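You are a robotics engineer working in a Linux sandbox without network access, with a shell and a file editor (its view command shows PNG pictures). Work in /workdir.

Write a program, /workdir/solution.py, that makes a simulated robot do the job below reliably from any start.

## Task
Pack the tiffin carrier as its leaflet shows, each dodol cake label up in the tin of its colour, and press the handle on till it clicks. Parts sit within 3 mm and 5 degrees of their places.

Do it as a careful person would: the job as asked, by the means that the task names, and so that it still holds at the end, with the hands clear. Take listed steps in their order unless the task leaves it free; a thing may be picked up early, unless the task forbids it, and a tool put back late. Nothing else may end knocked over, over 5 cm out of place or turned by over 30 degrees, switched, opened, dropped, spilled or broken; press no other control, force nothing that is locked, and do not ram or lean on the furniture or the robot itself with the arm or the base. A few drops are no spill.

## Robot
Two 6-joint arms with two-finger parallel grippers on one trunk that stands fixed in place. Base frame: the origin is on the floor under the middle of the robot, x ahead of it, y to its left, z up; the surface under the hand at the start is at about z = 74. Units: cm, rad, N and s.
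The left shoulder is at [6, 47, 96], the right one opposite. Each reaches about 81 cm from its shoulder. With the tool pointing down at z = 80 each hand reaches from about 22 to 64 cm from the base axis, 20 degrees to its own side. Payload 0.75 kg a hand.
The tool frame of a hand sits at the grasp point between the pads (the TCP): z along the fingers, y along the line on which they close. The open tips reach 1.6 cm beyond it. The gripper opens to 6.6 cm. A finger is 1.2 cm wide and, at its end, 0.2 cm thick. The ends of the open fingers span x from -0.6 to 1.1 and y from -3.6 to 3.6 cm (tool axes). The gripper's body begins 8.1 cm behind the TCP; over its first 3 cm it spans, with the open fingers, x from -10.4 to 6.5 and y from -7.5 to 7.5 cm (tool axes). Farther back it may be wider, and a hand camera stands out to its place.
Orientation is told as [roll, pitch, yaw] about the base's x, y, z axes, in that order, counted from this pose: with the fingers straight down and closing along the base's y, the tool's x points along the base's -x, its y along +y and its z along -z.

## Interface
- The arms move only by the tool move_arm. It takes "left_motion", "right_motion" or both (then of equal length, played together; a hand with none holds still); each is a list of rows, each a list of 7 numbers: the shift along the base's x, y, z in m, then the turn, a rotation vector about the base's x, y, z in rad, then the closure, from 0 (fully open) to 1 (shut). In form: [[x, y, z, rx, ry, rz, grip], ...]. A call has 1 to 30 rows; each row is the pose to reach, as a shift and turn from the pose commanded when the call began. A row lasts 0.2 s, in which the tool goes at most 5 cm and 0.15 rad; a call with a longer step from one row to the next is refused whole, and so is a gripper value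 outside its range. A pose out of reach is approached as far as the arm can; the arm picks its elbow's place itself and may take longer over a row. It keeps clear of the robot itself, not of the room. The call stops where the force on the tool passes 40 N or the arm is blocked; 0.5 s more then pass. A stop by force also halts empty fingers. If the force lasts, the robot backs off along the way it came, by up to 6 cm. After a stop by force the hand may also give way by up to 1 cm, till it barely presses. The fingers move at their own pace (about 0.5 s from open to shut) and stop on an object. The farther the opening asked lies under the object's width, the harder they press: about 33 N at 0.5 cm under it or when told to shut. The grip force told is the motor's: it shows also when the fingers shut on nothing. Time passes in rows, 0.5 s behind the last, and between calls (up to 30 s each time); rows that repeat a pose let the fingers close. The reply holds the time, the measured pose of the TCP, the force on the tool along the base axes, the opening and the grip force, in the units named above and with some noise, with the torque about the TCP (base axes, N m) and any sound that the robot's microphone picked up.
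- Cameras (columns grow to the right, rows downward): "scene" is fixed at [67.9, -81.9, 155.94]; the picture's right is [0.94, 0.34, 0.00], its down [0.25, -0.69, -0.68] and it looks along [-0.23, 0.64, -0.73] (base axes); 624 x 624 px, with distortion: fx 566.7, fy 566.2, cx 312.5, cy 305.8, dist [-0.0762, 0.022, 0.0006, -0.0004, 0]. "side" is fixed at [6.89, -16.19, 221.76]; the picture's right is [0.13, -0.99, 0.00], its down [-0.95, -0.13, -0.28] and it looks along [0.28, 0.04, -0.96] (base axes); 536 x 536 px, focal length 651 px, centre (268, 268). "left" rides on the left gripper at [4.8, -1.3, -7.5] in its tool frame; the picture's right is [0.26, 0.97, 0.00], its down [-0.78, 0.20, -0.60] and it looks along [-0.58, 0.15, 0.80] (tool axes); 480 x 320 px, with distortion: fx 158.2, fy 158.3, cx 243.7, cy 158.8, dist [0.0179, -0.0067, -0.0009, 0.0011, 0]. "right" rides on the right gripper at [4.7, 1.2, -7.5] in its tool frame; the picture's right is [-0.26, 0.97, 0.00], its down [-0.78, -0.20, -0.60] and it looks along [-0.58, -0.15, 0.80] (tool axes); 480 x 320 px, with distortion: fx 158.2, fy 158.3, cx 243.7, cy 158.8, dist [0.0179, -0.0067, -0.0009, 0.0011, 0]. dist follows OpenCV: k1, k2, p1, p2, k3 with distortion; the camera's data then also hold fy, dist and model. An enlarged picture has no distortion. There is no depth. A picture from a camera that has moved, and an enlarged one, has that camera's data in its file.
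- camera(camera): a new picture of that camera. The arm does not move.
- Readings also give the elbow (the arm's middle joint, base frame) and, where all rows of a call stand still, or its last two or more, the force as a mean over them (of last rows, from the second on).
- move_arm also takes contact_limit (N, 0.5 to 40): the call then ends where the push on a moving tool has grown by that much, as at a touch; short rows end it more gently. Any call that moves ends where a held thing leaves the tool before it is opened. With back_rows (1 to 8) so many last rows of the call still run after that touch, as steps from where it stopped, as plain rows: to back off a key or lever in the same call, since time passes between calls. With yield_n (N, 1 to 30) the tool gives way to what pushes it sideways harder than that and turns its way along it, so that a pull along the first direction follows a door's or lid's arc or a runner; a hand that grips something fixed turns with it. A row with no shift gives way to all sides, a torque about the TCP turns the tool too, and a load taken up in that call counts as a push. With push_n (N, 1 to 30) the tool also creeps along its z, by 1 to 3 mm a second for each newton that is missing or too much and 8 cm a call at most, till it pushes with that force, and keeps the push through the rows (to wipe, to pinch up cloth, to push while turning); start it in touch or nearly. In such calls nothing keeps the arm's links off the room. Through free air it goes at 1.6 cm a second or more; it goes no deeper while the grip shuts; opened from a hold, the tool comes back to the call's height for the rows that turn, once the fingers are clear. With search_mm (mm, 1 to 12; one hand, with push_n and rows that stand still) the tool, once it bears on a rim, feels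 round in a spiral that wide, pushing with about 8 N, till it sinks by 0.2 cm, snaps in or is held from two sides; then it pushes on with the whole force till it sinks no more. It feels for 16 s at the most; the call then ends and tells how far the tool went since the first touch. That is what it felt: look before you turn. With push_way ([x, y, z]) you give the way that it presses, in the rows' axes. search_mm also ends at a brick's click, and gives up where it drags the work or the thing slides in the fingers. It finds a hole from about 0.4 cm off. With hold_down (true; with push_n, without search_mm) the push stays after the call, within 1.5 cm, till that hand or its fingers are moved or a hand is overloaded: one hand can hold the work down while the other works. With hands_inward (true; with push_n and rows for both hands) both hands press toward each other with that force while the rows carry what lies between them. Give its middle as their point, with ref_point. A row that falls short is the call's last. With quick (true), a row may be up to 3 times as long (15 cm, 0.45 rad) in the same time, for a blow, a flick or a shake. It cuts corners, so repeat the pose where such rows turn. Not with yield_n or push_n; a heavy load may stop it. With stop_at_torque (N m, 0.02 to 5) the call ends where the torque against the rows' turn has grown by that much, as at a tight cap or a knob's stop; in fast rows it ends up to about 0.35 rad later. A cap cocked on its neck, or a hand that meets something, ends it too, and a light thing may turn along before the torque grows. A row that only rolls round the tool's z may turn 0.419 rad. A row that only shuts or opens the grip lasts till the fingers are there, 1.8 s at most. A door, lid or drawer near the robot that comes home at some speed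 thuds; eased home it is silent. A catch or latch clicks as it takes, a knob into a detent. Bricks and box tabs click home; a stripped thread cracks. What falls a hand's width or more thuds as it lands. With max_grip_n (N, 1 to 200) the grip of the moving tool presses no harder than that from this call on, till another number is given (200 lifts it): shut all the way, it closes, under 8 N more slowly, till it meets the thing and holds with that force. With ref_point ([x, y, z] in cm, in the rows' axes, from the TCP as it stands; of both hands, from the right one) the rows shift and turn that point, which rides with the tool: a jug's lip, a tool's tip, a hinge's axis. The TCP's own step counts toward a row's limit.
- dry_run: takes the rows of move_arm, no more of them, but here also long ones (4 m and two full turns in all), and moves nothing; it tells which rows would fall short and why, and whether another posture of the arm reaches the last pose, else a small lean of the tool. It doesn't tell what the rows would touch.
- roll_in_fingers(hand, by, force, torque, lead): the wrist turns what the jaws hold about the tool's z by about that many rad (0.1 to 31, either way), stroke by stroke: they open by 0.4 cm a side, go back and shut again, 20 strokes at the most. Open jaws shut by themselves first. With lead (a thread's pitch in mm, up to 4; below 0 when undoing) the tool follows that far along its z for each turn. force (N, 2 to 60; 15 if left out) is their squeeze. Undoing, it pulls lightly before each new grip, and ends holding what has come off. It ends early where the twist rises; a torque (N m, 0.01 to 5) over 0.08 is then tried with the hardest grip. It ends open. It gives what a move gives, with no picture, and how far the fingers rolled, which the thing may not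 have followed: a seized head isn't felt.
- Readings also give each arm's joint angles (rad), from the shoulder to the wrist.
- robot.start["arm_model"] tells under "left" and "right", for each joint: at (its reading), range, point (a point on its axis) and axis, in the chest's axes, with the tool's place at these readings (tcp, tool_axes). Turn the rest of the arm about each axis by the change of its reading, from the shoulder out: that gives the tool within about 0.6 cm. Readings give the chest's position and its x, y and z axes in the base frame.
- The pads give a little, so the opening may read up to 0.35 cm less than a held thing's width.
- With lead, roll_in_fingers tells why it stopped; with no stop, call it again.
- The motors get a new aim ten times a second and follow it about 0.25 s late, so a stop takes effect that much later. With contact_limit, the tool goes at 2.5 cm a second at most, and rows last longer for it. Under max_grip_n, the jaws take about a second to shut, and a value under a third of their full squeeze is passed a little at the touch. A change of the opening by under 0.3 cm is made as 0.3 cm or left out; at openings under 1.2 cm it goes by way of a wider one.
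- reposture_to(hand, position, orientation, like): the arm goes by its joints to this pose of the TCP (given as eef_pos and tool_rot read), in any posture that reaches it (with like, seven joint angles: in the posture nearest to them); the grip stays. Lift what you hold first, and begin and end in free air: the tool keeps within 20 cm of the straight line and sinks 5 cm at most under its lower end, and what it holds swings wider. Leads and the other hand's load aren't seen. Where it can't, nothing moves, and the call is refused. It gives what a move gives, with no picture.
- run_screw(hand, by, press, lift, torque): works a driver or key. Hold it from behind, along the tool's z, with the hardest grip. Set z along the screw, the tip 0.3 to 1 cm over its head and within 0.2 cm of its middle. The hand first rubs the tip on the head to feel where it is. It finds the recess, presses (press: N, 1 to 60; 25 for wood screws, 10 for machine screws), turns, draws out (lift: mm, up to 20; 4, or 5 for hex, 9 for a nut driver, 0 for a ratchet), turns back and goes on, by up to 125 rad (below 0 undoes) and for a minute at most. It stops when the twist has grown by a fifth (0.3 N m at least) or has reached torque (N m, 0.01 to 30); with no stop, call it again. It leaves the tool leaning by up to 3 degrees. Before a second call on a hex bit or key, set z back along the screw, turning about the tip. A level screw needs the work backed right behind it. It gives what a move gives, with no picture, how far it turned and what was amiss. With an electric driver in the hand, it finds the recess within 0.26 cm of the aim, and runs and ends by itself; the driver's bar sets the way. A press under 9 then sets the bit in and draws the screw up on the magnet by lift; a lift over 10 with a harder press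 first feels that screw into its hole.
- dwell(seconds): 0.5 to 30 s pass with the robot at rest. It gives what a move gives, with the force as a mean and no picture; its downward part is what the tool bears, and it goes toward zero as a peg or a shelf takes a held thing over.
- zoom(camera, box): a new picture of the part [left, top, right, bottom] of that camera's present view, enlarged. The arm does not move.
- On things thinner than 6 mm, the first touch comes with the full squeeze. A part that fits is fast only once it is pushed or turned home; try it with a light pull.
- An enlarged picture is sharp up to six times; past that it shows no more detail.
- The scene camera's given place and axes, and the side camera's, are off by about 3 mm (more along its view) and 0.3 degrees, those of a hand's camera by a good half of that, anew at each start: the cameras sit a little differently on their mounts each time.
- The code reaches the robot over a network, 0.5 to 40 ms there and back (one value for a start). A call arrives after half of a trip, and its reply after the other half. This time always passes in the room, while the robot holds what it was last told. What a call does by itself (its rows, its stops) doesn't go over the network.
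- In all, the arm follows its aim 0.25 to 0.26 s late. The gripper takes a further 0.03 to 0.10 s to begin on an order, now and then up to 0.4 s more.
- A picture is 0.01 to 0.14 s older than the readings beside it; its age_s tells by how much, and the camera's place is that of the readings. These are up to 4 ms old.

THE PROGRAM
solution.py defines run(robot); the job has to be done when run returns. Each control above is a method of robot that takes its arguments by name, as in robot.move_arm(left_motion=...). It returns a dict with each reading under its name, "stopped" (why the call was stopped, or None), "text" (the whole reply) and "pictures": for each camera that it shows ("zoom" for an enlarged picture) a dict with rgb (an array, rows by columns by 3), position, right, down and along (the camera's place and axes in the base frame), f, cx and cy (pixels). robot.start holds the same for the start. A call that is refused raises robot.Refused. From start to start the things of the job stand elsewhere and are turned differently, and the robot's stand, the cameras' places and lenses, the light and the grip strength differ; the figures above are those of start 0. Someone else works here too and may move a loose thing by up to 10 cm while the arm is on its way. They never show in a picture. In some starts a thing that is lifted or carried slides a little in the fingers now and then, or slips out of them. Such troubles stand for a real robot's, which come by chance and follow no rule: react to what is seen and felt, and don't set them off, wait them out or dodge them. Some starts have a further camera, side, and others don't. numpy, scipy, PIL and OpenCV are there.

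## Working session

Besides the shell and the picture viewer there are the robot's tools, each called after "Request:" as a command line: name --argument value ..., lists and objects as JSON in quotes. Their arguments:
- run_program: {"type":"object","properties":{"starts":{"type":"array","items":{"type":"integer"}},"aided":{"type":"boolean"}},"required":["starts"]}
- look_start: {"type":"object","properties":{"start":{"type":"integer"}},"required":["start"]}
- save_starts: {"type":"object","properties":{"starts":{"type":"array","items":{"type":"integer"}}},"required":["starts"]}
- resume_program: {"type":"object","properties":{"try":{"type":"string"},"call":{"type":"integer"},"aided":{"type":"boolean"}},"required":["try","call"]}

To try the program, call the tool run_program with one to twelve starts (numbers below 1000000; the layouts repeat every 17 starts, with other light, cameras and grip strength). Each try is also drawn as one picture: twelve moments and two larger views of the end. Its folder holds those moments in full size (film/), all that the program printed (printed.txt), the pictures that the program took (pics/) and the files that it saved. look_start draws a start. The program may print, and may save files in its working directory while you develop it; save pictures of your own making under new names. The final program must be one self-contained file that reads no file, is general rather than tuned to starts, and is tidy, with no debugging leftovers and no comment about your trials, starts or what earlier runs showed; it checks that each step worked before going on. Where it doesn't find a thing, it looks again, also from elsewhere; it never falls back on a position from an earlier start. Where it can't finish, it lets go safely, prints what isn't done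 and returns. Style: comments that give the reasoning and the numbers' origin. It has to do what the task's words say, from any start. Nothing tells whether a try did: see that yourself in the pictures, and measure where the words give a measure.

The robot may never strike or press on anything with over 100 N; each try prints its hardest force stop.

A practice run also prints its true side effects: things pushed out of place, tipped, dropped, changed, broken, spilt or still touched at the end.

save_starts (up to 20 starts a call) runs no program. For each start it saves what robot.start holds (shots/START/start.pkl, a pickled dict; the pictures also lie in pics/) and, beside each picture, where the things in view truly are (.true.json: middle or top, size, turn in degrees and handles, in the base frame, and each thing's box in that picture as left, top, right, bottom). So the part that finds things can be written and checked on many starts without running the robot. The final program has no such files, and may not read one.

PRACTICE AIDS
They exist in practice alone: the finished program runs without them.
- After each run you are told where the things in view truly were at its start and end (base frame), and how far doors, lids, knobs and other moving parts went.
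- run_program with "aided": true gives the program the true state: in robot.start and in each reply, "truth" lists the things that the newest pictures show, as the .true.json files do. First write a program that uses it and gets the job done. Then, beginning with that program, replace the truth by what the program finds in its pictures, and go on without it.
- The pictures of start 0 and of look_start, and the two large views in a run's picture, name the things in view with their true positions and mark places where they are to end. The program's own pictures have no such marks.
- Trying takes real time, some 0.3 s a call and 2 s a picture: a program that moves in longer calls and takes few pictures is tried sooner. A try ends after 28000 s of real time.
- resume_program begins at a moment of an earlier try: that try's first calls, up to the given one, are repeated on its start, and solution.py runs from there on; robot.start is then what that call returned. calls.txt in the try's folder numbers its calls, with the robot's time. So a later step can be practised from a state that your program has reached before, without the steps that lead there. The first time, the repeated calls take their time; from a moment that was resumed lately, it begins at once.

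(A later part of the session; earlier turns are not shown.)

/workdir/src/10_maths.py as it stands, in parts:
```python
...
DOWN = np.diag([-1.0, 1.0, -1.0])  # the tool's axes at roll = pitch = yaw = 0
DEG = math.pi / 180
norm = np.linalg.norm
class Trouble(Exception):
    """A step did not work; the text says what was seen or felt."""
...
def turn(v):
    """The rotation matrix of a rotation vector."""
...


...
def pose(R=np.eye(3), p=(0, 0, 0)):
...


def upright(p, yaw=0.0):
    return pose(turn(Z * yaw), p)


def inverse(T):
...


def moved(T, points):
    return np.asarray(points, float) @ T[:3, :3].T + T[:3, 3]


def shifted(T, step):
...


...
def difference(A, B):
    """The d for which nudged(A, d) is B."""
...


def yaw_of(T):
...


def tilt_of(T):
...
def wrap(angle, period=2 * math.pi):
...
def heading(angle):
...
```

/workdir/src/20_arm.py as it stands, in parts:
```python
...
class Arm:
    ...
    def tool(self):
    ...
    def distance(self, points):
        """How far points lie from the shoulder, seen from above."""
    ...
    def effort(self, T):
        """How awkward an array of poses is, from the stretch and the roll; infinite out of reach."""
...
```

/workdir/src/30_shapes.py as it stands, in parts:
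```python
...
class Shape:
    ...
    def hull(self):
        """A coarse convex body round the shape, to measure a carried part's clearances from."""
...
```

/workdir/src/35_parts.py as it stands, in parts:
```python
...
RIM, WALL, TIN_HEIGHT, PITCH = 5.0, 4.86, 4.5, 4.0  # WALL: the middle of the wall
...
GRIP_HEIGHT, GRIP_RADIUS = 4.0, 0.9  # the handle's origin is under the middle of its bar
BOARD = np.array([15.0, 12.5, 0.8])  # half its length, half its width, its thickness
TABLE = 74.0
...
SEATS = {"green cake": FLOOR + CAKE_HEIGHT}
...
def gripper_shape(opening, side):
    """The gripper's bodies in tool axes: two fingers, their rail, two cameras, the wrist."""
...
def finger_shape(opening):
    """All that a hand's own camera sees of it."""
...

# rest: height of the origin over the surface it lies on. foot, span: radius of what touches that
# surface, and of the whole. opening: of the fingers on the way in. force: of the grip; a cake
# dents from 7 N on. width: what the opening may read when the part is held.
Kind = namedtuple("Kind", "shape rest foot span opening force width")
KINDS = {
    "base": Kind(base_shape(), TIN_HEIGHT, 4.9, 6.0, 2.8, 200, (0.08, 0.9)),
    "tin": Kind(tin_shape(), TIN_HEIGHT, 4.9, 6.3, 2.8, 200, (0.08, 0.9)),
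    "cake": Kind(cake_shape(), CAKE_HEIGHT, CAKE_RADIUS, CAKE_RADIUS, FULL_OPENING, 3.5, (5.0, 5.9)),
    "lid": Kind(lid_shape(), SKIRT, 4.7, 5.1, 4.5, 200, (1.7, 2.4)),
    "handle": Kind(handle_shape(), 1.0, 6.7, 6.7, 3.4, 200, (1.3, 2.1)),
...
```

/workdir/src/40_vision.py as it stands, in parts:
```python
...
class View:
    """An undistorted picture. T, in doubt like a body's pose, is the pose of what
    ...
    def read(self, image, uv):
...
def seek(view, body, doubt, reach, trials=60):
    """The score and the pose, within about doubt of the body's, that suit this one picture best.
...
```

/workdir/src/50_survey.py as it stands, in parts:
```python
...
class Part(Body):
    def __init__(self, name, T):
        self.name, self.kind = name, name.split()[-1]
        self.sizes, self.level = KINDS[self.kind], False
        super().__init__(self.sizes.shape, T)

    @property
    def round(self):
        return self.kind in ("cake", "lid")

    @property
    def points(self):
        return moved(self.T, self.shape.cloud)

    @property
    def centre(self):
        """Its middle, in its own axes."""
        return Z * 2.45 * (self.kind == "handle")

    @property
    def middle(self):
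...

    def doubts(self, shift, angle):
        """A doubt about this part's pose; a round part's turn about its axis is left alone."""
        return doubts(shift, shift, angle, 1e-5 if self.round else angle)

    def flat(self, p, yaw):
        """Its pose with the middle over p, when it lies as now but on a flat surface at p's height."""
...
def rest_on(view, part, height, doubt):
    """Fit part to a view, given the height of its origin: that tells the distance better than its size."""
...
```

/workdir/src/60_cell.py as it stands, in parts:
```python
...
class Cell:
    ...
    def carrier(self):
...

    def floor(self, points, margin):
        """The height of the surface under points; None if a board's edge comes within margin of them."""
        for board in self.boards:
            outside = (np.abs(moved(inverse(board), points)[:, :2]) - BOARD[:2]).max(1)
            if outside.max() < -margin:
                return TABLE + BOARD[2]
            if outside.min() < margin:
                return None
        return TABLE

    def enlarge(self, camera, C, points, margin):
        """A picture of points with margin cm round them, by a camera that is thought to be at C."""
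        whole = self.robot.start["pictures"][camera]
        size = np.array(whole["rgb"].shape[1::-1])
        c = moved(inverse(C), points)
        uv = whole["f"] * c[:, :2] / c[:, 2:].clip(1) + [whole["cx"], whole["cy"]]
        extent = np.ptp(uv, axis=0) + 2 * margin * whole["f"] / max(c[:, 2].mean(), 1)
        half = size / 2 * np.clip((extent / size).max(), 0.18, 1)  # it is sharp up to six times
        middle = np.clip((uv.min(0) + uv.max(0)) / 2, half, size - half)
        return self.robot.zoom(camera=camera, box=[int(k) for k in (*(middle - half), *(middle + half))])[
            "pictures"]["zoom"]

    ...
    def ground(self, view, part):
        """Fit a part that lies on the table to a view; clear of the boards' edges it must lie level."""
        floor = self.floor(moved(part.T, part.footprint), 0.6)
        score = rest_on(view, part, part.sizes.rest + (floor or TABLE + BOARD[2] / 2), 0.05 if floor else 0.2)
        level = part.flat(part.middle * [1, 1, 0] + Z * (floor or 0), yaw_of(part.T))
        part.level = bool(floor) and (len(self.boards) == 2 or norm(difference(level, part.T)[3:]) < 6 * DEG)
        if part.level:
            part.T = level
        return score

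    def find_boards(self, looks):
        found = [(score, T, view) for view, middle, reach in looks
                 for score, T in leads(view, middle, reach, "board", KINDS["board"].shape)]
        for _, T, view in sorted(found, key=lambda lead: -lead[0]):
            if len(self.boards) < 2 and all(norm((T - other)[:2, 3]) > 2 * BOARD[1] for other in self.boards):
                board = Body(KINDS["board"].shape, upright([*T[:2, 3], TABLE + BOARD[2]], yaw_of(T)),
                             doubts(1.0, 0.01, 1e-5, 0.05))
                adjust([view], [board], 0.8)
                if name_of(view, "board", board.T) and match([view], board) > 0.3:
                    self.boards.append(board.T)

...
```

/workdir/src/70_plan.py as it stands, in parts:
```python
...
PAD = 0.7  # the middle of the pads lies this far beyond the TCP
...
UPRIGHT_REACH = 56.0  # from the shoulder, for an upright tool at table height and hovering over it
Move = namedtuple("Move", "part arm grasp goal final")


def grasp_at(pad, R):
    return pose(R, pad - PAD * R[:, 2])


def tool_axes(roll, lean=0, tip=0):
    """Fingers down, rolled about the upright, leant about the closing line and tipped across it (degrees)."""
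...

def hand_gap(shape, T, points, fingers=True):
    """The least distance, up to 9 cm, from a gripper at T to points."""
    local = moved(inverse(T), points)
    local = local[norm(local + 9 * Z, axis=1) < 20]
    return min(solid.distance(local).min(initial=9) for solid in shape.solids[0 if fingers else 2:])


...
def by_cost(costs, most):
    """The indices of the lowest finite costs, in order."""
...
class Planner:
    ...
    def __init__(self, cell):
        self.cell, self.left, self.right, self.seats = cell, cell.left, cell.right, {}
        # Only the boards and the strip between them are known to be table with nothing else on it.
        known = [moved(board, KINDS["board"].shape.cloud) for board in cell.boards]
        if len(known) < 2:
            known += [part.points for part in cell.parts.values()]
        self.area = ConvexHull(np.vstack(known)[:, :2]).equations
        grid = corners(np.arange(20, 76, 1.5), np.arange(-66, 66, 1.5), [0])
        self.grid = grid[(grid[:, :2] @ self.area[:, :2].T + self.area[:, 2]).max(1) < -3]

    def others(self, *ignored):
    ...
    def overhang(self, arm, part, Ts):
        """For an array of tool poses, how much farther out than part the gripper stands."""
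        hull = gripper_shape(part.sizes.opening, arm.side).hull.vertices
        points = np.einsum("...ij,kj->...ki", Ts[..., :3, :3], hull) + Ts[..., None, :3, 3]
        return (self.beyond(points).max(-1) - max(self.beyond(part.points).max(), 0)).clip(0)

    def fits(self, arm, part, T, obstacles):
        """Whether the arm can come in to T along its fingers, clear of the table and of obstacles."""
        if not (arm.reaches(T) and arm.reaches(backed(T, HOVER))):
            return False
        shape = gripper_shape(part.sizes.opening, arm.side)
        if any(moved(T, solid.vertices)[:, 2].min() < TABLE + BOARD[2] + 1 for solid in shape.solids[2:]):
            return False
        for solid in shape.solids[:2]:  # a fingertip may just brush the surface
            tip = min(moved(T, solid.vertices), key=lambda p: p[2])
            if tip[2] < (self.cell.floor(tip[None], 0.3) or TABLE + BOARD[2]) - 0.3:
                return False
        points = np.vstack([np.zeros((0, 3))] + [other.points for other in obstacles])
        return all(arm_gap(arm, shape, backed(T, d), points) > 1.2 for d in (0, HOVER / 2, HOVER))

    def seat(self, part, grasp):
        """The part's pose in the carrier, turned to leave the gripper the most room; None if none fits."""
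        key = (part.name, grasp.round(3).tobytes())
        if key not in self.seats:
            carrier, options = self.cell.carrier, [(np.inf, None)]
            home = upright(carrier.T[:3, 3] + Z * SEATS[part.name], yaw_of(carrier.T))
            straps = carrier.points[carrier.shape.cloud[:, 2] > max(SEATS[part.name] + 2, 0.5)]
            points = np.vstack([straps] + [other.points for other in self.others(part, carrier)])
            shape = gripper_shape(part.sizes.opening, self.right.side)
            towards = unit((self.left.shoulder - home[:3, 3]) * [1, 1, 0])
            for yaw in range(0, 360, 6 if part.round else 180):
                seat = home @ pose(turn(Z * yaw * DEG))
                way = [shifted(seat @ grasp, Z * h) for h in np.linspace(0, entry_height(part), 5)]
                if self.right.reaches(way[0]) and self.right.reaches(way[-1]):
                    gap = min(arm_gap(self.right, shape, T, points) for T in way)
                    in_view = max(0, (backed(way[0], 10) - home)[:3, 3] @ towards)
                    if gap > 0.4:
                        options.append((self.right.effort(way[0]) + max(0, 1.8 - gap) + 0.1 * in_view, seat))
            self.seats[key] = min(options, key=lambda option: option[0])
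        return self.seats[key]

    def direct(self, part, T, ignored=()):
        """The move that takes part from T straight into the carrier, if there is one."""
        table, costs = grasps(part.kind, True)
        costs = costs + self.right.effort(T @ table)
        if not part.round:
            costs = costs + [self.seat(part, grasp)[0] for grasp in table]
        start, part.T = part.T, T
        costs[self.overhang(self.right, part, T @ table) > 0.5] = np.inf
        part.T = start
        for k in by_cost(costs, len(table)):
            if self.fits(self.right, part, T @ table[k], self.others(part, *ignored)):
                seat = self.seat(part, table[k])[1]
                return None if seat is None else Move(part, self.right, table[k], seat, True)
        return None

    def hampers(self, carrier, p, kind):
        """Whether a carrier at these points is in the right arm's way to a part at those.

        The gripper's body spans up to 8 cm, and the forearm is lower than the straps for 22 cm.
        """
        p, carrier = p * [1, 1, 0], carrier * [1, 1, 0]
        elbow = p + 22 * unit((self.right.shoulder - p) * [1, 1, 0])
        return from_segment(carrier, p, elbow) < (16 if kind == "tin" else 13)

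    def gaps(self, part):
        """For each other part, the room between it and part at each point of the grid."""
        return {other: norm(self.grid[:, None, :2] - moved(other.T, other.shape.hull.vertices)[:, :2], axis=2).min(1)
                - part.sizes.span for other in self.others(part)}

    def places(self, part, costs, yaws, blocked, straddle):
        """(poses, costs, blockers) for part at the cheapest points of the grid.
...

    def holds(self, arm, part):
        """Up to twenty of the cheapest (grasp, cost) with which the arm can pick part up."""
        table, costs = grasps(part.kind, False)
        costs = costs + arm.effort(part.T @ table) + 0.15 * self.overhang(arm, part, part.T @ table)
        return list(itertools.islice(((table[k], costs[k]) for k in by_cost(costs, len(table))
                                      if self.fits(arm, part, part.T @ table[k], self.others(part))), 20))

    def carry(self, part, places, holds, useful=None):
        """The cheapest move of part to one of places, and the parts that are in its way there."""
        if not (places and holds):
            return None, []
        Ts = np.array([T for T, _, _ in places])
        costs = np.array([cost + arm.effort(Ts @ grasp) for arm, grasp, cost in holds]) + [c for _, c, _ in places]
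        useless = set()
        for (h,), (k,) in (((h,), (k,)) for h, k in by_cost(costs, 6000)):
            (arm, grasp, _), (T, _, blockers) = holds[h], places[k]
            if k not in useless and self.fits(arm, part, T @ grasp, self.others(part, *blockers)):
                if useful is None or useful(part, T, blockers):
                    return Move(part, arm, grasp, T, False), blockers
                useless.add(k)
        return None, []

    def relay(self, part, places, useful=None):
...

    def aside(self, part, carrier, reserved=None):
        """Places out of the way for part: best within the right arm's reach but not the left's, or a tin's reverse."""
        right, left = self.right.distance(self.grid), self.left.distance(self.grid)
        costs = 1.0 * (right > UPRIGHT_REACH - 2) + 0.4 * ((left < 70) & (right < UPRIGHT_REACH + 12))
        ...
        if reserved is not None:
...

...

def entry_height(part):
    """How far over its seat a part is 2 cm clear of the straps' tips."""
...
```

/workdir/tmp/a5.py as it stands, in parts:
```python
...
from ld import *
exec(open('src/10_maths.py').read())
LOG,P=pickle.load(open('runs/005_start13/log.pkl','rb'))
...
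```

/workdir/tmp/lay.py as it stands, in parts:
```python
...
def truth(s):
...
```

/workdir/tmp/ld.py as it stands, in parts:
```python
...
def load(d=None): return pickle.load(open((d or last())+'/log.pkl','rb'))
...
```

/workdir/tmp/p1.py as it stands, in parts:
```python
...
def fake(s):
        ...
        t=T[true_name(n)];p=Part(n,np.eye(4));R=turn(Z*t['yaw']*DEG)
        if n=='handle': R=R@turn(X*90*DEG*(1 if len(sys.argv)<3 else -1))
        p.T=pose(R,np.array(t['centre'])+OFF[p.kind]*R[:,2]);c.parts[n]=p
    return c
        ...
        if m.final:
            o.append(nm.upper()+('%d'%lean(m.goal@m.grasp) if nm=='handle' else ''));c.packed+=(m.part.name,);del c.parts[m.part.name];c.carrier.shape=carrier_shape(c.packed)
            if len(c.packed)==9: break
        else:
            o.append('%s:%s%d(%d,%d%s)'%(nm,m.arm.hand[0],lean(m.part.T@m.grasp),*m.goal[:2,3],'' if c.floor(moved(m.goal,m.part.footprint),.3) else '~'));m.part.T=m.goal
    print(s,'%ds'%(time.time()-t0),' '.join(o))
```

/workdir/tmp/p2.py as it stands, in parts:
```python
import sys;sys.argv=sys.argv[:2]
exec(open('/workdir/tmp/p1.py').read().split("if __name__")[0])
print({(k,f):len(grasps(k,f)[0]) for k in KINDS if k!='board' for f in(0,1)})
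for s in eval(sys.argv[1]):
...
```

```bash
cd /workdir; cat > tmp/c4.py <<'E'
exec(open('/workdir/tmp/lib.py').read())
from lay import truth
# which way does the grip point, relative to the told yaw?
for s in range(17):
    S=pickle.load(open(f'/workdir/shots/{s}/start.pkl','rb'));t=truth(s)['tiffin handle'];o=[]
    for sg in (1,-1):
        p=Part('handle',np.eye(4));R=turn(Z*t['yaw']*DEG)@turn(X*sg*t['tilt']*DEG);p.T=pose(R,np.array(t['centre'])-2.45*R[:,2])
        o.append(round(float(seek(View(S['pictures']['scene']),p,p.doubts(.2,.04),1.0,20)[0]),2))
    print(s,t['centre'],t['yaw'],t['tilt'],o,end=' | ')
E
python tmp/c4.py
```

```text
0 [35.4, -18.3, 75.0] -2.0 92 [0.47, 0.35] | 1 [56.8, -10.4, 75.0] 127.0 92 [0.58, 0.34] | 2 [42.4, -15.6, 75.0] -87.0 92 [0.46, 0.32] | 3 [60.2, -22.1, 75.8] -31.0 92 [0.45, 0.34] | 4 [58.8, -14.4, 75.7] -157.0 105 [0.4, 0.28] | 5 [56.0, -36.5, 75.7] -80.0 83 [0.62, 0.35] | 6 [51.6, -30.5, 75.8] 12.0 92 [0.56, 0.35] | 7 [60.2, -43.8, 75.4] 110.0 104 [0.53, 0.36] | 8 [55.8, -8.2, 75.0] 97.0 92 [0.47, 0.4] | 9 [61.9, -7.2, 75.0] 51.0 92 [0.58, 0.31] | 10 [37.5, -19.3, 75.8] 6.0 92 [0.5, 0.44] | 11 [55.6, -23.5, 75.7] -24.0 92 [0.51, 0.36] | 12 [59.1, -7.6, 75.0] 87.0 92 [0.55, 0.37] | 13 [63.1, -6.2, 75.0] 31.0 92 [0.49, 0.32] | 14 [46.5, -12.0, 75.0] -174.0 92 [0.46, 0.37] | 15 [50.8, -26.0, 75.8] 88.0 92 [0.48, 0.35] | 16 [63.1, -34.8, 75.7] -153.0 89 [0.44, 0.3] | 
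```

```bash
cd /workdir; python - <<'E'
p='src/70_plan.py';s=open(p).read()
a=s.index('def grasp_at');b=s.index('def hand_gap')
s=s[:a]+'''def tool_axes(roll, lean=0):
    """Fingers down, rolled about the upright and leant about the closing line (degrees)."""
    return turn(Z * roll * DEG) @ DOWN @ turn(Y * lean * DEG)


def grasp_at(pad, R, width, cost, tip=np.zeros(3)):
    """The pads round the point pad. On a thin wall the tool may come in turned by the
    rotation vector tip, since the pads swing the part into line as they shut."""
    return Grasp(*(pose(Q, pad - PAD * Q[:, 2]) for Q in (turn(tip) @ R, R)), width, cost)


def wall_grasps(leans, final):
    """On a tin's wall, away from its lugs; tipped outward only, which lifts the tin's far side."""
    for where in (90, 270) if final else (45, 67, 90, 113, 135, 225, 247, 270, 293, 315):
        for side, lean, tip in itertools.product((-90, 90), leans, (0,) if final else (0, 10, 20)):
            out = heading(where * DEG)
            yield grasp_at(WALL * out - 1.3 * math.cos(lean * DEG) * Z, tool_axes(where + side, lean),
                           (0.08, 0.9), abs(lean) / 130 + tip / 70, np.cross(Z, out) * tip * DEG)


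def handle_grasps(leans, final):
    """On a handle that lies on either side: across its grip or, if only to move it, on its bar."""
    for roll, up, lean in itertools.product((0, 180), (-1, 1), leans):
        for slant in (0, 10, 20) if final else (0, -12, 12, 24):  # above 0 from the grip's side
            R = turn(X * up * (slant - 90) * DEG) @ tool_axes(roll, lean)
            # The grip's axis lies 0.95 over the table; the shut fingers end 0.1 over it, or higher.
            corner = 1.15 * abs(R[1, 1]) + 0.6 * abs(R[1, 0])
            beyond = min((0.85 - corner) / abs(R[1, 2]), 0.75)
            if beyond > 0.35:
                yield grasp_at(GRIP_HEIGHT * Z + (beyond - 0.9) * R[:, 2], R, (1.4, 2.1),
                               abs(lean) / 130 + abs(slant) / 80)
        for tip in () if final else (0, 15, 30):
            yield grasp_at(np.array([0, 0.35 * up, 0.2]), turn(X * -up * math.pi / 2) @ tool_axes(roll, lean),
                           (0.08, 0.8), 0.1 + abs(lean) / 130 + tip / 90, X * -up * tip * DEG)


def round_grasps(kind, leans, final):
    """On the lid's knob, or across a cake: high up to pack it, since the fingers widen and the tin is narrow."""
    for roll, lean in itertools.product(range(0, 360, 15), leans):
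        height, width = ((1.85 - abs(lean) / 130, (1.7, 2.4)) if kind == "lid"
                         else (-0.45 if final else -0.9, (5.0, 5.9)))
        yield grasp_at(Z * height, tool_axes(roll, lean), width, abs(lean) / 130)


@functools.cache
def grasps(kind, final):
    """The ways to hold a kind of part; final ones suit putting it in the carrier.

    A leaning tool reaches up to 15 cm farther, but only an upright one passes between the straps.
    """
    leans = (0,) if final else (0, -14, 14, -27, 27, -38, 38, -48, 48)
    found = (wall_grasps(leans, final) if kind in ("tin", "base") else
             handle_grasps(leans, final) if kind == "handle" else round_grasps(kind, leans, final))
    # The gripper's body must clear the part itself, and its fingers a base's straps.
    shape, points = gripper_shape(KINDS[kind].opening, 1), KINDS[kind].shape.cloud
    mirrored = gripper_shape(KINDS[kind].opening, -1)
    points = points[points[:, 2] > 0.5] if kind == "base" else points
    return [grasp for grasp in found if all(hand_gap(hand, T, points, kind == "base") > 0.7
                                            for hand in (shape, mirrored) for T in grasp[:2])]


'''+s[b:]
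s=s.replace('''Move = namedtuple''','''# approach, held: the tool's pose in the part's axes before and after the fingers shut.
# width: what the opening may then read.
Grasp = namedtuple("Grasp", "approach held width cost")
Move = namedtuple''')
s=s.replace('''    def fits(self, arm, part, T, obstacles):''','''    def fits(self, arm, part, grasp, T, obstacles):''')
s=s.replace('''        for solid in shape.solids[:2]:  # a fingertip may just brush the surface
''','''        for solid in finger_shape(grasp.width[0]).solids:  # a fingertip may just brush the surface
''').replace("TABLE + BOARD[2]) - 0.3:","TABLE + BOARD[2]) - 0.15:")
s=s.replace("key = (part.name, grasp.round(3).tobytes())","key = (part.name, id(grasp))").replace("shifted(seat @ grasp, Z * h)","shifted(seat @ grasp.held, Z * h)")
a=s.index('        table, costs = grasps(part.kind, True)');b=s.index('    def hampers')
s=s[:a]+'''        there, table = Part(part.name, T), grasps(part.kind, True)
        Ts = T @ np.array([grasp.approach for grasp in table])
        costs = self.right.effort(Ts) + [grasp.cost + (0 if part.round else self.seat(part, grasp)[0]) for grasp in table]
        costs[self.overhang(self.right, there, Ts) > 0.5] = np.inf
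        for k, in by_cost(costs, len(table)):
            if self.fits(self.right, part, table[k], Ts[k], self.others(part, *ignored)):
                seat = self.seat(part, table[k])[1]
                return None if seat is None else Move(part, self.right, table[k], seat, True)
        return None

'''+s[b:]
a=s.index('    def holds');b=s.index('    def aside')
s=s[:a]+'''    def holds(self, arm, part):
        """Up to twenty of the cheapest (arm, grasp, cost) with which the arm can pick part up."""
        table = grasps(part.kind, False)
        Ts = part.T @ np.array([grasp.approach for grasp in table])
        costs = arm.effort(Ts) + 0.15 * self.overhang(arm, part, Ts) + [grasp.cost for grasp in table]
        return list(itertools.islice(((arm, table[k], costs[k]) for k, in by_cost(costs, len(table))
                                      if self.fits(arm, part, table[k], Ts[k], self.others(part))), 20))

    def relay(self, part, places, useful=None):
        """The cheapest move of part to one of places, and the parts that are in its way there."""
        holds, useless = [hold for arm in self.cell.arms for hold in self.holds(arm, part)], set()
        if places and holds:
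            Ts, costs = (np.array([place[k] for place in places]) for k in (0, 1))
            for h, k in by_cost(costs + [cost + arm.effort(Ts @ grasp.held) for arm, grasp, cost in holds], 6000):
                (arm, grasp, _), (T, _, blockers) = holds[h], places[k]
                if k not in useless and self.fits(arm, part, grasp, T @ grasp.held, self.others(part, *blockers)):
                    if useful is None or useful(part, T, blockers):
                        return Move(part, arm, grasp, T, False), blockers
                    useless.add(k)
        return None, []

'''+s[b:]
open(p,'w').write(s)
p='src/35_parts.py';s=open(p).read()
import re
s=s.replace(''' width: what the opening may read when the part is held.''','').replace('opening force width','opening force')
s=re.sub(r', \((0.08, 0.9|5.0, 5.9|1.7, 2.4|1.3, 2.1|)\)\),',r'),',s)
open(p,'w').write(s)
p='tmp/p1.py';s=open(p).read()
s=s.replace("m.goal@m.grasp)","m.goal@m.grasp.held)").replace("m.part.T@m.grasp)","m.part.T@m.grasp.approach)").replace("turn(X*90*DEG*","turn(X*92*DEG*")
open(p,'w').write(s)
p='tmp/p2.py';s=open(p).read()
s=s.replace("len(grasps(k,f)[0])","len(grasps(k,f))");open(p,'w').write(s)
E
tail -14 src/35_parts.py; python tmp/p1.py "range(0,17,2)" > tmp/o1.txt 2>&1 & python tmp/p1.py "range(1,17,2)" > tmp/o2.txt 2>&1; wait; cat tmp/o1.txt tmp/o2.txt
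```

```text
# surface, and of the whole. opening: of the fingers on the way in. force: of the grip; a cake
# dents from 7 N on.
Kind = namedtuple("Kind", "shape rest foot span opening force")
KINDS = {
    "base": Kind(base_shape(), TIN_HEIGHT, 4.9, 6.0, 2.8, 200),
    "tin": Kind(tin_shape(), TIN_HEIGHT, 4.9, 6.3, 2.8, 200),
    "cake": Kind(cake_shape(), CAKE_HEIGHT, CAKE_RADIUS, CAKE_RADIUS, FULL_OPENING, 3.5),
    "lid": Kind(lid_shape(), SKIRT, 4.7, 5.1, 4.5, 200),
    "handle": Kind(handle_shape(), 1.0, 6.7, 6.7, 3.4, 200),
    "board": Kind(board_shape(), BOARD[2], 0, 0, 0, 0),
}
BOWL = bowl()


0 2s pc:r0(54,-45) base:r0(48,-27) GC yc:r0(39,-37) yt:l14(36,-6) YT YC rt:l14(36,-6) RT RC pt:l0(35,-3) PT PC LID handle:r1(34,-4) HANDLE90
2 1s yc:r14(59,-43) rc:r14(47,-43) base:r27(48,-30) GC pt:l0(51,15) !!found no way to move the yellow tin
4 0s gc:r0(41,-6) rc:r0(36,-31~) !!found no way to move the base
6 1s yc:r14(38,-4) yt:l26(41,28) base:r10(47,-18) GC yc:r0(35,-24) yt:l0(38,0) YT YC rt:l0(38,0) RT RC pt:l0(32,-1) PT pc:l0(32,0) PC LID HANDLE90
8 1s pc:r0(44,-39) handle:r19(31,-13) base:r0(45,-25) GC yt:l14(39,-1) YT YC rt:l0(39,-1) RT RC pt:l0(33,1) PT PC LID handle:r14(31,-2) HANDLE90
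10 0s yc:r0(38,-28) base:l10(36,-4) GC !!found no way to move the yellow tin
12 1s gc:r0(33,-31) handle:r29(29,-13~) base:r0(47,-22) GC yt:l0(39,-1) YT yc:r26(38,-3) YC rt:l0(39,-1) RT RC pt:l0(39,-1) PT PC LID HANDLE90
14 1s yc:r26(38,-36) handle:r1(40,-4) base:r38(50,-22) GC handle:l14(57,27~) yt:l0(38,-1) YT YC rt:l0(38,-1) RT RC pt:l0(38,-1) PT PC LID handle:l14(40,-2) HANDLE90
16 1s pc:r0(42,-16) lid:r0(48,-45) handle:r14(38,-6) base:r0(50,-28) GC handle:l2(49,24) yt:l38(36,-4) YT YC rt:l0(36,-4) RT RC pt:l0(36,-3) PT PC LID handle:l14(38,-4) HANDLE80
1 2s rc:r0(33,-30) handle:r45(32,15~) base:r0(47,-24) GC yt:l14(41,-3) YT YC rt:l14(38,-6) RT RC pt:l14(38,-6) PT PC LID handle:l1(33,-3) HANDLE90
3 0s base:l27(47,-7~) !!found no way to move the base
5 2s pc:r0(45,-15) lid:r0(36,-37) handle:r1(33,-7) base:r0(48,-30) GC handle:r2(49,-48~) yt:l0(32,-3) YT yc:r26(32,-4) YC rt:l0(32,-3) RT RC pt:l0(32,-3) PT PC LID HANDLE90
7 1s gc:r0(35,-48) rc:r26(41,-18) base:r0(47,-30) GC yt:l0(33,-3) YT YC rt:l0(33,-3) RT RC pt:l0(33,-1) PT PC LID handle:r1(35,-4) HANDLE90
9 0s pc:r0(45,-46) !!found no way to move the base
11 1s pc:r0(48,-37) handle:r1(32,6) base:r10(42,-25) GC yc:r0(35,-37) yt:l0(32,-6) YT YC rt:l0(32,-6) RT RC pt:l0(32,-6) PT PC LID HANDLE80
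13 0s yc:r0(51,-33) rc:r0(51,-40) !!found no way to move the base
15 1s handle:r1(32,-13) base:r0(48,-30) GC yt:l26(44,-4) YT yc:r48(39,-1) YC rt:l14(44,-4) RT RC pt:l0(35,1) PT PC LID HANDLE90
```

```bash
cd /workdir; python - <<'E'
p='src/70_plan.py';s=open(p).read()
a=s.index('    def gaps');b=s.index('    def holds')
s=s[:a]+'''    def places(self, part, costs, yaws, kept):
        """Poses for part at the grid's points, their costs, and where each other part is in the way.

        costs and yaws are told for each point; the parts in kept may not be moved aside.
        """
        finite = np.isfinite(costs)
        yaws = np.broadcast_to(yaws, (len(costs), np.shape(yaws)[-1]))[finite]
        spots, costs = (np.repeat(k[finite], yaws.shape[1], 0) for k in (self.grid, costs))
        Ts = upright(spots, yaws.ravel()) @ part.flat(np.zeros(3), 0)
        floors = self.cell.floor(moved(Ts, part.footprint), 0.9)
        # A part that is set on a board's edge tips a little, which will do for all but the carrier.
        costs = costs + np.isnan(floors) * (np.inf if part.kind == "base" else 0.5)
        Ts[:, 2, 3] += np.nan_to_num(floors, nan=TABLE + BOARD[2])
        blocked = {}
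        for other in self.others(part):
            apart = moved(Ts, part.discs)[:, :, None] - moved(other.T, other.discs)
            gap = norm(apart[..., :2], axis=-1).min((1, 2)) - part.sizes.span - other.sizes.span
            blocked[other] = gap < 2.0
            if part.kind == "base" and self.site is None:
                blocked[other] |= self.hampers(spots, other.middle, other.kind)
            price = np.inf if other in kept or other.kind == "base" else 1.5 if other.kind == "handle" else 1.0
            costs = costs + 0.3 * np.exp(-gap.clip(0) / 3) + np.where(blocked[other], price, 0)
        return Ts, costs, blocked

    def best_yaw(self, p):
        """The straps stand side by side as seen from the left arm."""
        return np.arctan2(*(self.left.shoulder - p).T[1::-1]) + math.pi / 2

    def site_costs(self, p, slack):
        """For the carrier at points p. The right arm must reach over its straps, the left
        one must come near enough to watch, and there must be room for a tin where both reach."""
        shared = self.grid[(self.right.distance(self.grid) < UPRIGHT_REACH) & (self.left.distance(self.grid) < 66)]
        room = (~self.hampers(p[:, None], shared, "tin")).sum(1)
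        right, left = self.right.distance(p), self.left.distance(p)
        return np.where((right > 37 - slack) & (right < 50.5 + slack) & (left < 95 + slack) & (room > 8 - 3 * slack),
                        0.01 * np.abs(right - 45) + 0.03 * (left - 82).clip(0) + np.exp(-room / 25), np.inf)

    def workable(self, T):
        return (tilt_of(T) < 2.5 * DEG and np.isfinite(self.site_costs(T[None, :3, 3], 2.0)[0])
                and abs(wrap(yaw_of(T) - self.best_yaw(T[:3, 3]), math.pi)) < 30 * DEG)

    def sites(self, part, kept):
        yaws = self.best_yaw(self.grid)[:, None] + DEG * np.array([0, 180, -15, 15, 165, 195])
        return self.places(part, self.site_costs(self.grid, 0), yaws, kept)

    def spots(self, part, costs, kept):
        if self.site is not None:
            costs = np.where(self.hampers(self.site, self.grid, part.kind), np.inf, costs)
        return self.places(part, costs, np.arange(0, 360, 15) * DEG, kept)

    def nearer(self, part, kept):
        """Places from which the right arm can take part with an upright tool."""
        right = self.right.distance(self.grid)
        return self.spots(part, np.where((right < UPRIGHT_REACH + 1) & (right > 28), 0.03 * (right - 52).clip(0), np.inf), kept)

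    def aside(self, part, reserved):
        """Free places away from the point reserved; best where the right arm alone reaches them."""
        right, left = self.right.distance(self.grid), self.left.distance(self.grid)
        costs = (1.0 * (right > UPRIGHT_REACH - 1) + 0.7 * ((left < 70) & (right < UPRIGHT_REACH + 12))
                 + 0.004 * norm((self.grid - part.middle)[:, :2], axis=1))
        nearest, apart = np.minimum(left, right), norm((self.grid - reserved)[:, :2], axis=1)
        costs[(nearest > UPRIGHT_REACH + 4) | (nearest < 28) | (apart < part.sizes.span + norm(part.discs[0]) + 9)] = np.inf
        return self.spots(part, costs, self.others())

'''+s[b:]
a=s.index('    def relay');b=s.index('def entry_height')
s=s[:a]+'''    def relay(self, part, places, useful=None):
        """The cheapest move of part to one of places, and the parts that are in its way there."""
        holds, useless = [hold for arm in self.cell.arms for hold in self.holds(arm, part)], set()
        Ts, costs, blocked = places
        table = np.reshape([costs + cost + arm.effort(Ts @ grasp.held) for arm, grasp, cost in holds], (-1, len(Ts) or 1))
        for h, k in by_cost(table, 8000):
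            (arm, grasp, _), blockers = holds[h], [other for other in blocked if blocked[other][k]]
            if k not in useless and self.fits(arm, part, grasp, Ts[k] @ grasp.held, self.others(part, *blockers)):
                if useful is None or useful(part, Ts[k], blockers):
                    return Move(part, arm, grasp, Ts[k], False), blockers
                useless.add(k)
        return None, []

    def cleared(self, part, places, useful=None):
        """The move of part to the best of places(part, kept) or, first, of what lies in its way."""
        kept, site = [], self.site
        while True:
            self.site = site
            move, blockers = self.relay(part, places(part, kept), useful)
            if not blockers:
                return move
            if places == self.sites:
                self.site = move.goal[:3, 3]
            clearing = [self.relay(other, self.aside(other, move.goal[:3, 3]))[0] for other in blockers]
            if all(clearing):
                return clearing[0]
            kept += [other for other, way in zip(blockers, clearing) if not way]

    def next_move(self):
        part = self.cell.carrier
        if not self.cell.packed and not self.workable(part.T):
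            move = self.cleared(part, self.sites) or self.cleared(part, self.nearer)
        else:
            self.site, part = part.T[:3, 3], self.cell.parts[list(SEATS)[len(self.cell.packed)]]
            move = self.direct(part, part.T) or self.cleared(part, self.nearer, self.direct)
        if move is None:
            raise Trouble(f"found no way to move the {part.name}")
        return move


'''+s[b:]
s=s.replace("self.cell, self.left, self.right, self.seats = cell, cell.left, cell.right, {}","self.cell, self.left, self.right = cell, cell.left, cell.right\n        self.seats, self.site = {}, None  # site: where the carrier stands, or is to stand, for packing")
s=s.replace("if tip[2] < (self.cell.floor(tip[None], 0.3) or TABLE + BOARD[2]) - 0.15:","if tip[2] < np.nan_to_num(self.cell.floor(tip[None], 0.3), nan=TABLE + BOARD[2]) - 0.15:")
open(p,'w').write(s)

p='src/60_cell.py';s=open(p).read()
a=s.index('    def floor');b=s.index('    def enlarge')
s=s[:a]+'''    def floor(self, points, margin):
        """The height of the surface under each set of points; NaN if a board's edge comes within margin."""
        height = np.full(points.shape[:-2], TABLE)
        for board in self.boards:
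            outside = (np.abs(moved(inverse(board), points)[..., :2]) - BOARD[:2]).max(-1)
            height += np.where(outside.max(-1) < -margin, BOARD[2], np.where(outside.min(-1) < margin, np.nan, 0))
        return height

'''+s[b:]
a=s.index('        floor = self.floor(moved(part.T');b=s.index('    def find_boards')
s=s[:a]+'''        floor = float(self.floor(moved(part.T, part.footprint), 0.6))
        part.level = not math.isnan(floor)
        height, doubt = (floor, 0.05) if part.level else (TABLE + BOARD[2] / 2, 0.2)
        score = rest_on(view, part, height + part.sizes.rest, doubt)
        level = part.flat(part.middle * [1, 1, 0] + Z * height, yaw_of(part.T))
        part.level &= len(self.boards) == 2 or norm(difference(level, part.T)[3:]) < 6 * DEG
        if part.level:
            part.T = level
        return score

'''+s[b:]
open(p,'w').write(s)

p='src/50_survey.py';s=open(p).read()
s=s.replace('''    def doubts(self, shift''','''    @property
    def discs(self):
        """Seen from above, discs round these points of it cover it; their radius is its span."""
        reach = {"handle": 4.3, "tin": 1.3, "base": 0.9}.get(self.kind, 0)
        return self.centre + np.outer([-1, -0.33, 0.33, 1] if reach else [0], reach * X)

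    def doubts(self, shift''')
open(p,'w').write(s)
p='src/35_parts.py';s=open(p).read()
s=s.replace("4.9, 6.0, 2.8","4.9, RIM, 2.8").replace("4.9, 6.3, 2.8","4.9, RIM, 2.8").replace("1.0, 6.7, 6.7, 3.4","1.0, 6.7, 3.0, 3.4")
s=s.replace("foot, span: radius of what touches that\n# surface, and of the whole.","foot: radius of what touches that\n# surface. span: half its width from above.")
open(p,'w').write(s)
p='src/10_maths.py';s=open(p).read()
s=s.replace('''def upright(p, yaw=0.0):
    return pose(turn(Z * yaw), p)
''','''def upright(p, yaw):
    """A level pose, or an array of them."""
    T = np.zeros(np.shape(yaw) + (4, 4)) + np.eye(4)
    T[..., :3, 0], T[..., :3, 1], T[..., :3, 3] = heading(yaw), heading(yaw + math.pi / 2), p
    return T
''').replace('''    return np.asarray(points, float) @ T[:3, :3].T + T[:3, 3]
''','''    """Points in T's axes, told in the outer ones; for an array of poses, once for each."""
    return np.asarray(points, float) @ np.swapaxes(T[..., :3, :3], -1, -2) + (T[:3, 3] if T.ndim == 2 else T[:, None, :3, 3])
''')
open(p,'w').write(s)
p='src/70_plan.py';s=open(p).read()
s=s.replace('''        hull = gripper_shape(part.sizes.opening, arm.side).hull.vertices
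        points = np.einsum("...ij,kj->...ki", Ts[..., :3, :3], hull) + Ts[..., None, :3, 3]
''','''        points = moved(Ts, gripper_shape(part.sizes.opening, arm.side).hull.vertices)
''')
open(p,'w').write(s)
p='tmp/p1.py';s=open(p).read()
s=s.replace("'' if c.floor(moved(m.goal,m.part.footprint),.3) else '~'","'~' if np.isnan(c.floor(moved(m.goal,m.part.footprint),.3)) else ''");open(p,'w').write(s)
E
cat > tmp/pp.sh <<'E'
cd /workdir; export OMP_NUM_THREADS=1 OPENBLAS_NUM_THREADS=1; python tmp/p1.py "range(0,17,2)" $1 > tmp/o1.txt 2>&1 & python tmp/p1.py "range(1,17,2)" $1 > tmp/o2.txt 2>&1; wait; cat tmp/o1.txt tmp/o2.txt | sed 's/ YT YC / /; s/ RT RC / /; s/ PT PC LID / /; s/handle/h/g'
E
sh tmp/pp.sh
```

```text
/workdir/src/70_plan.py:198: RuntimeWarning: invalid value encountered in multiply
  costs = costs + np.isnan(floors) * (np.inf if part.kind == "base" else 0.5)
0 0s !!found no way to move the base
2 0s !!found no way to move the base
4 0s !!found no way to move the base
6 0s !!found no way to move the base
8 0s !!found no way to move the base
10 0s !!found no way to move the base
12 0s !!found no way to move the base
14 0s !!found no way to move the base
16 0s !!found no way to move the base
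/workdir/src/70_plan.py:198: RuntimeWarning: invalid value encountered in multiply
  costs = costs + np.isnan(floors) * (np.inf if part.kind == "base" else 0.5)
1 0s !!found no way to move the base
3 0s !!found no way to move the base
5 0s !!found no way to move the base
7 0s !!found no way to move the base
9 0s !!found no way to move the base
11 0s !!found no way to move the base
13 0s !!found no way to move the base
15 0s !!found no way to move the base
```

```bash
cd /workdir; sed -i 's/costs = costs + np.isnan(floors) \* (np.inf if part.kind == "base" else 0.5)/costs = costs + np.where(np.isnan(floors), np.inf if part.kind == "base" else 0.5, 0)/' src/70_plan.py; sh tmp/pp.sh
```

```text
0 2s pc:r0(54,-45) base:r0(47,-27) GC yc:r0(39,-39) yt:l14(36,-6) rt:l14(36,-6) pt:l0(35,-3) h:r1(35,-3) HANDLE90
2 5s rc:r14(42,-30) base:r27(56,-34) base:r0(56,-36) base:r0(56,-36) base:r0(56,-36) base:r0(56,-36) base:r0(56,-36) base:r0(56,-36) base:r0(56,-36) base:r0(56,-36) base:r0(56,-36) base:r0(56,-36) base:r0(56,-36) base:r0(56,-36) base:r0(56,-36) base:r0(56,-36) base:r0(56,-36) base:r0(56,-36) base:r0(56,-36) base:r0(56,-36) base:r0(56,-36) base:r0(56,-36) base:r0(56,-36) base:r0(56,-36) base:r0(56,-36) base:r0(56,-36) base:r0(56,-36) base:r0(56,-36) base:r0(56,-36) base:r0(56,-36)
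4 1s gc:r0(39,-28) lid:r0(38,-12~) base:r10(51,-34) GC lid:r0(36,-36~) yt:l14(44,-6~) rt:l14(44,-6~) pt:r38(41,-19) h:r27(39,-8) HANDLE90
6 1s yt:l26(39,28) yc:r14(39,-4) base:r10(47,-18) GC yc:r0(35,-24) yt:l0(38,0) rt:l0(38,0) pt:l0(32,-1) PT pc:l0(32,0) PC LID HANDLE90
8 1s lid:r0(51,-46~) base:r0(51,-28) GC yt:l14(33,-4) rt:l0(33,-4) pt:l0(33,-3) h:r12(31,-2) HANDLE90
10 10s yc:r0(38,-30) pt:l0(39,21) pt:l0(39,21) pt:l0(39,21) pt:l0(39,21) pt:l0(39,21) pt:l0(39,21) pt:l0(39,21) pt:l0(39,21) pt:l0(39,21) pt:l0(39,21) pt:l0(39,21) pt:l0(39,21) pt:l0(39,21) pt:l0(39,21) pt:l0(39,21) pt:l0(39,21) pt:l0(39,21) pt:l0(39,21) pt:l0(39,21) pt:l0(39,21) pt:l0(39,21) pt:l0(39,21) pt:l0(39,21) pt:l0(39,21) pt:l0(39,21) pt:l0(39,21) pt:l0(39,21) pt:l0(39,21) pt:l0(39,21)
12 1s yc:r26(33,-24) lid:r0(32,-12~) base:r0(48,-33) GC yt:l0(39,-1) rt:l0(39,-1) pt:l0(39,-1) h:r29(29,-2) HANDLE90
14 1s yc:r26(38,-30) lid:r0(38,-42~) base:r38(51,-25) GC yt:l0(38,0) rt:l0(38,0) pt:l0(38,0) HANDLE90
16 1s pc:r0(42,-16) h:r14(57,-49~) base:r0(51,-28) GC yt:l38(36,-4) rt:l0(36,-4) pt:l0(36,-3) HANDLE80
1 1s lid:r0(35,-28) base:r0(47,-36) GC yt:l14(41,-3) rt:l14(33,-7) pt:l14(33,-7) h:r12(42,-11) HANDLE80
3 11s yc:r0(39,-18) pt:r0(47,-27) yc:r0(39,-15~) pt:r0(39,-4) pt:r0(45,-24) pt:r0(39,-4) pt:r0(45,-24) pt:r0(39,-4) pt:r0(45,-24) pt:r0(39,-4) pt:r0(45,-24) pt:r0(39,-4) pt:r0(45,-24) pt:r0(39,-4) pt:r0(45,-24) pt:r0(39,-4) pt:r0(45,-24) pt:r0(39,-4) pt:r0(45,-24) pt:r0(39,-4) pt:r0(45,-24) pt:r0(39,-4) pt:r0(45,-24) pt:r0(39,-4) pt:r0(45,-24) pt:r0(39,-4) pt:r0(45,-24) pt:r0(39,-4) pt:r0(45,-24) pt:r0(39,-4)
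5 1s yc:r38(48,-45) rc:r0(30,-21~) pc:r0(30,-31~) base:r0(44,-25) GC yt:l0(32,-3) rt:l0(32,-3) pt:l0(32,-3) HANDLE90
7 1s gc:r0(35,-48) rc:r26(41,-18) base:r0(47,-30) GC yt:l0(33,-3) rt:l0(33,-3) pt:l0(33,-1) h:r1(35,-3) HANDLE90
9 1s pc:r0(45,-46) base:r0(53,-30) GC yt:l38(45,-9) rt:l0(38,-1) pt:l0(38,0) h:r38(35,-5) HANDLE90
11 1s pc:r0(33,-31) h:r1(53,-43~) base:r10(47,-25) GC yt:l0(38,0) rt:l0(32,-3) pt:l0(32,-3) HANDLE90
13 27s pt:l0(39,22) pt:l0(39,22) pt:l0(39,22) pt:l0(39,22) pt:l0(39,22) pt:l0(39,22) pt:l0(39,22) pt:l0(39,22) pt:l0(39,22) pt:l0(39,22) pt:l0(39,22) pt:l0(39,22) pt:l0(39,22) pt:l0(39,22) pt:l0(39,22) pt:l0(39,22) pt:l0(39,22) pt:l0(39,22) pt:l0(39,22) pt:l0(39,22) pt:l0(39,22) pt:l0(39,22) pt:l0(39,22) pt:l0(39,22) pt:l0(39,22) pt:l0(39,22) pt:l0(39,22) pt:l0(39,22) pt:l0(39,22) pt:l0(39,22)
15 1s h:r1(35,-15) base:r0(47,-30) GC yt:l26(42,-6) YT yc:r48(35,-36) YC rt:l14(41,-3) pt:l0(35,-3) HANDLE90
```

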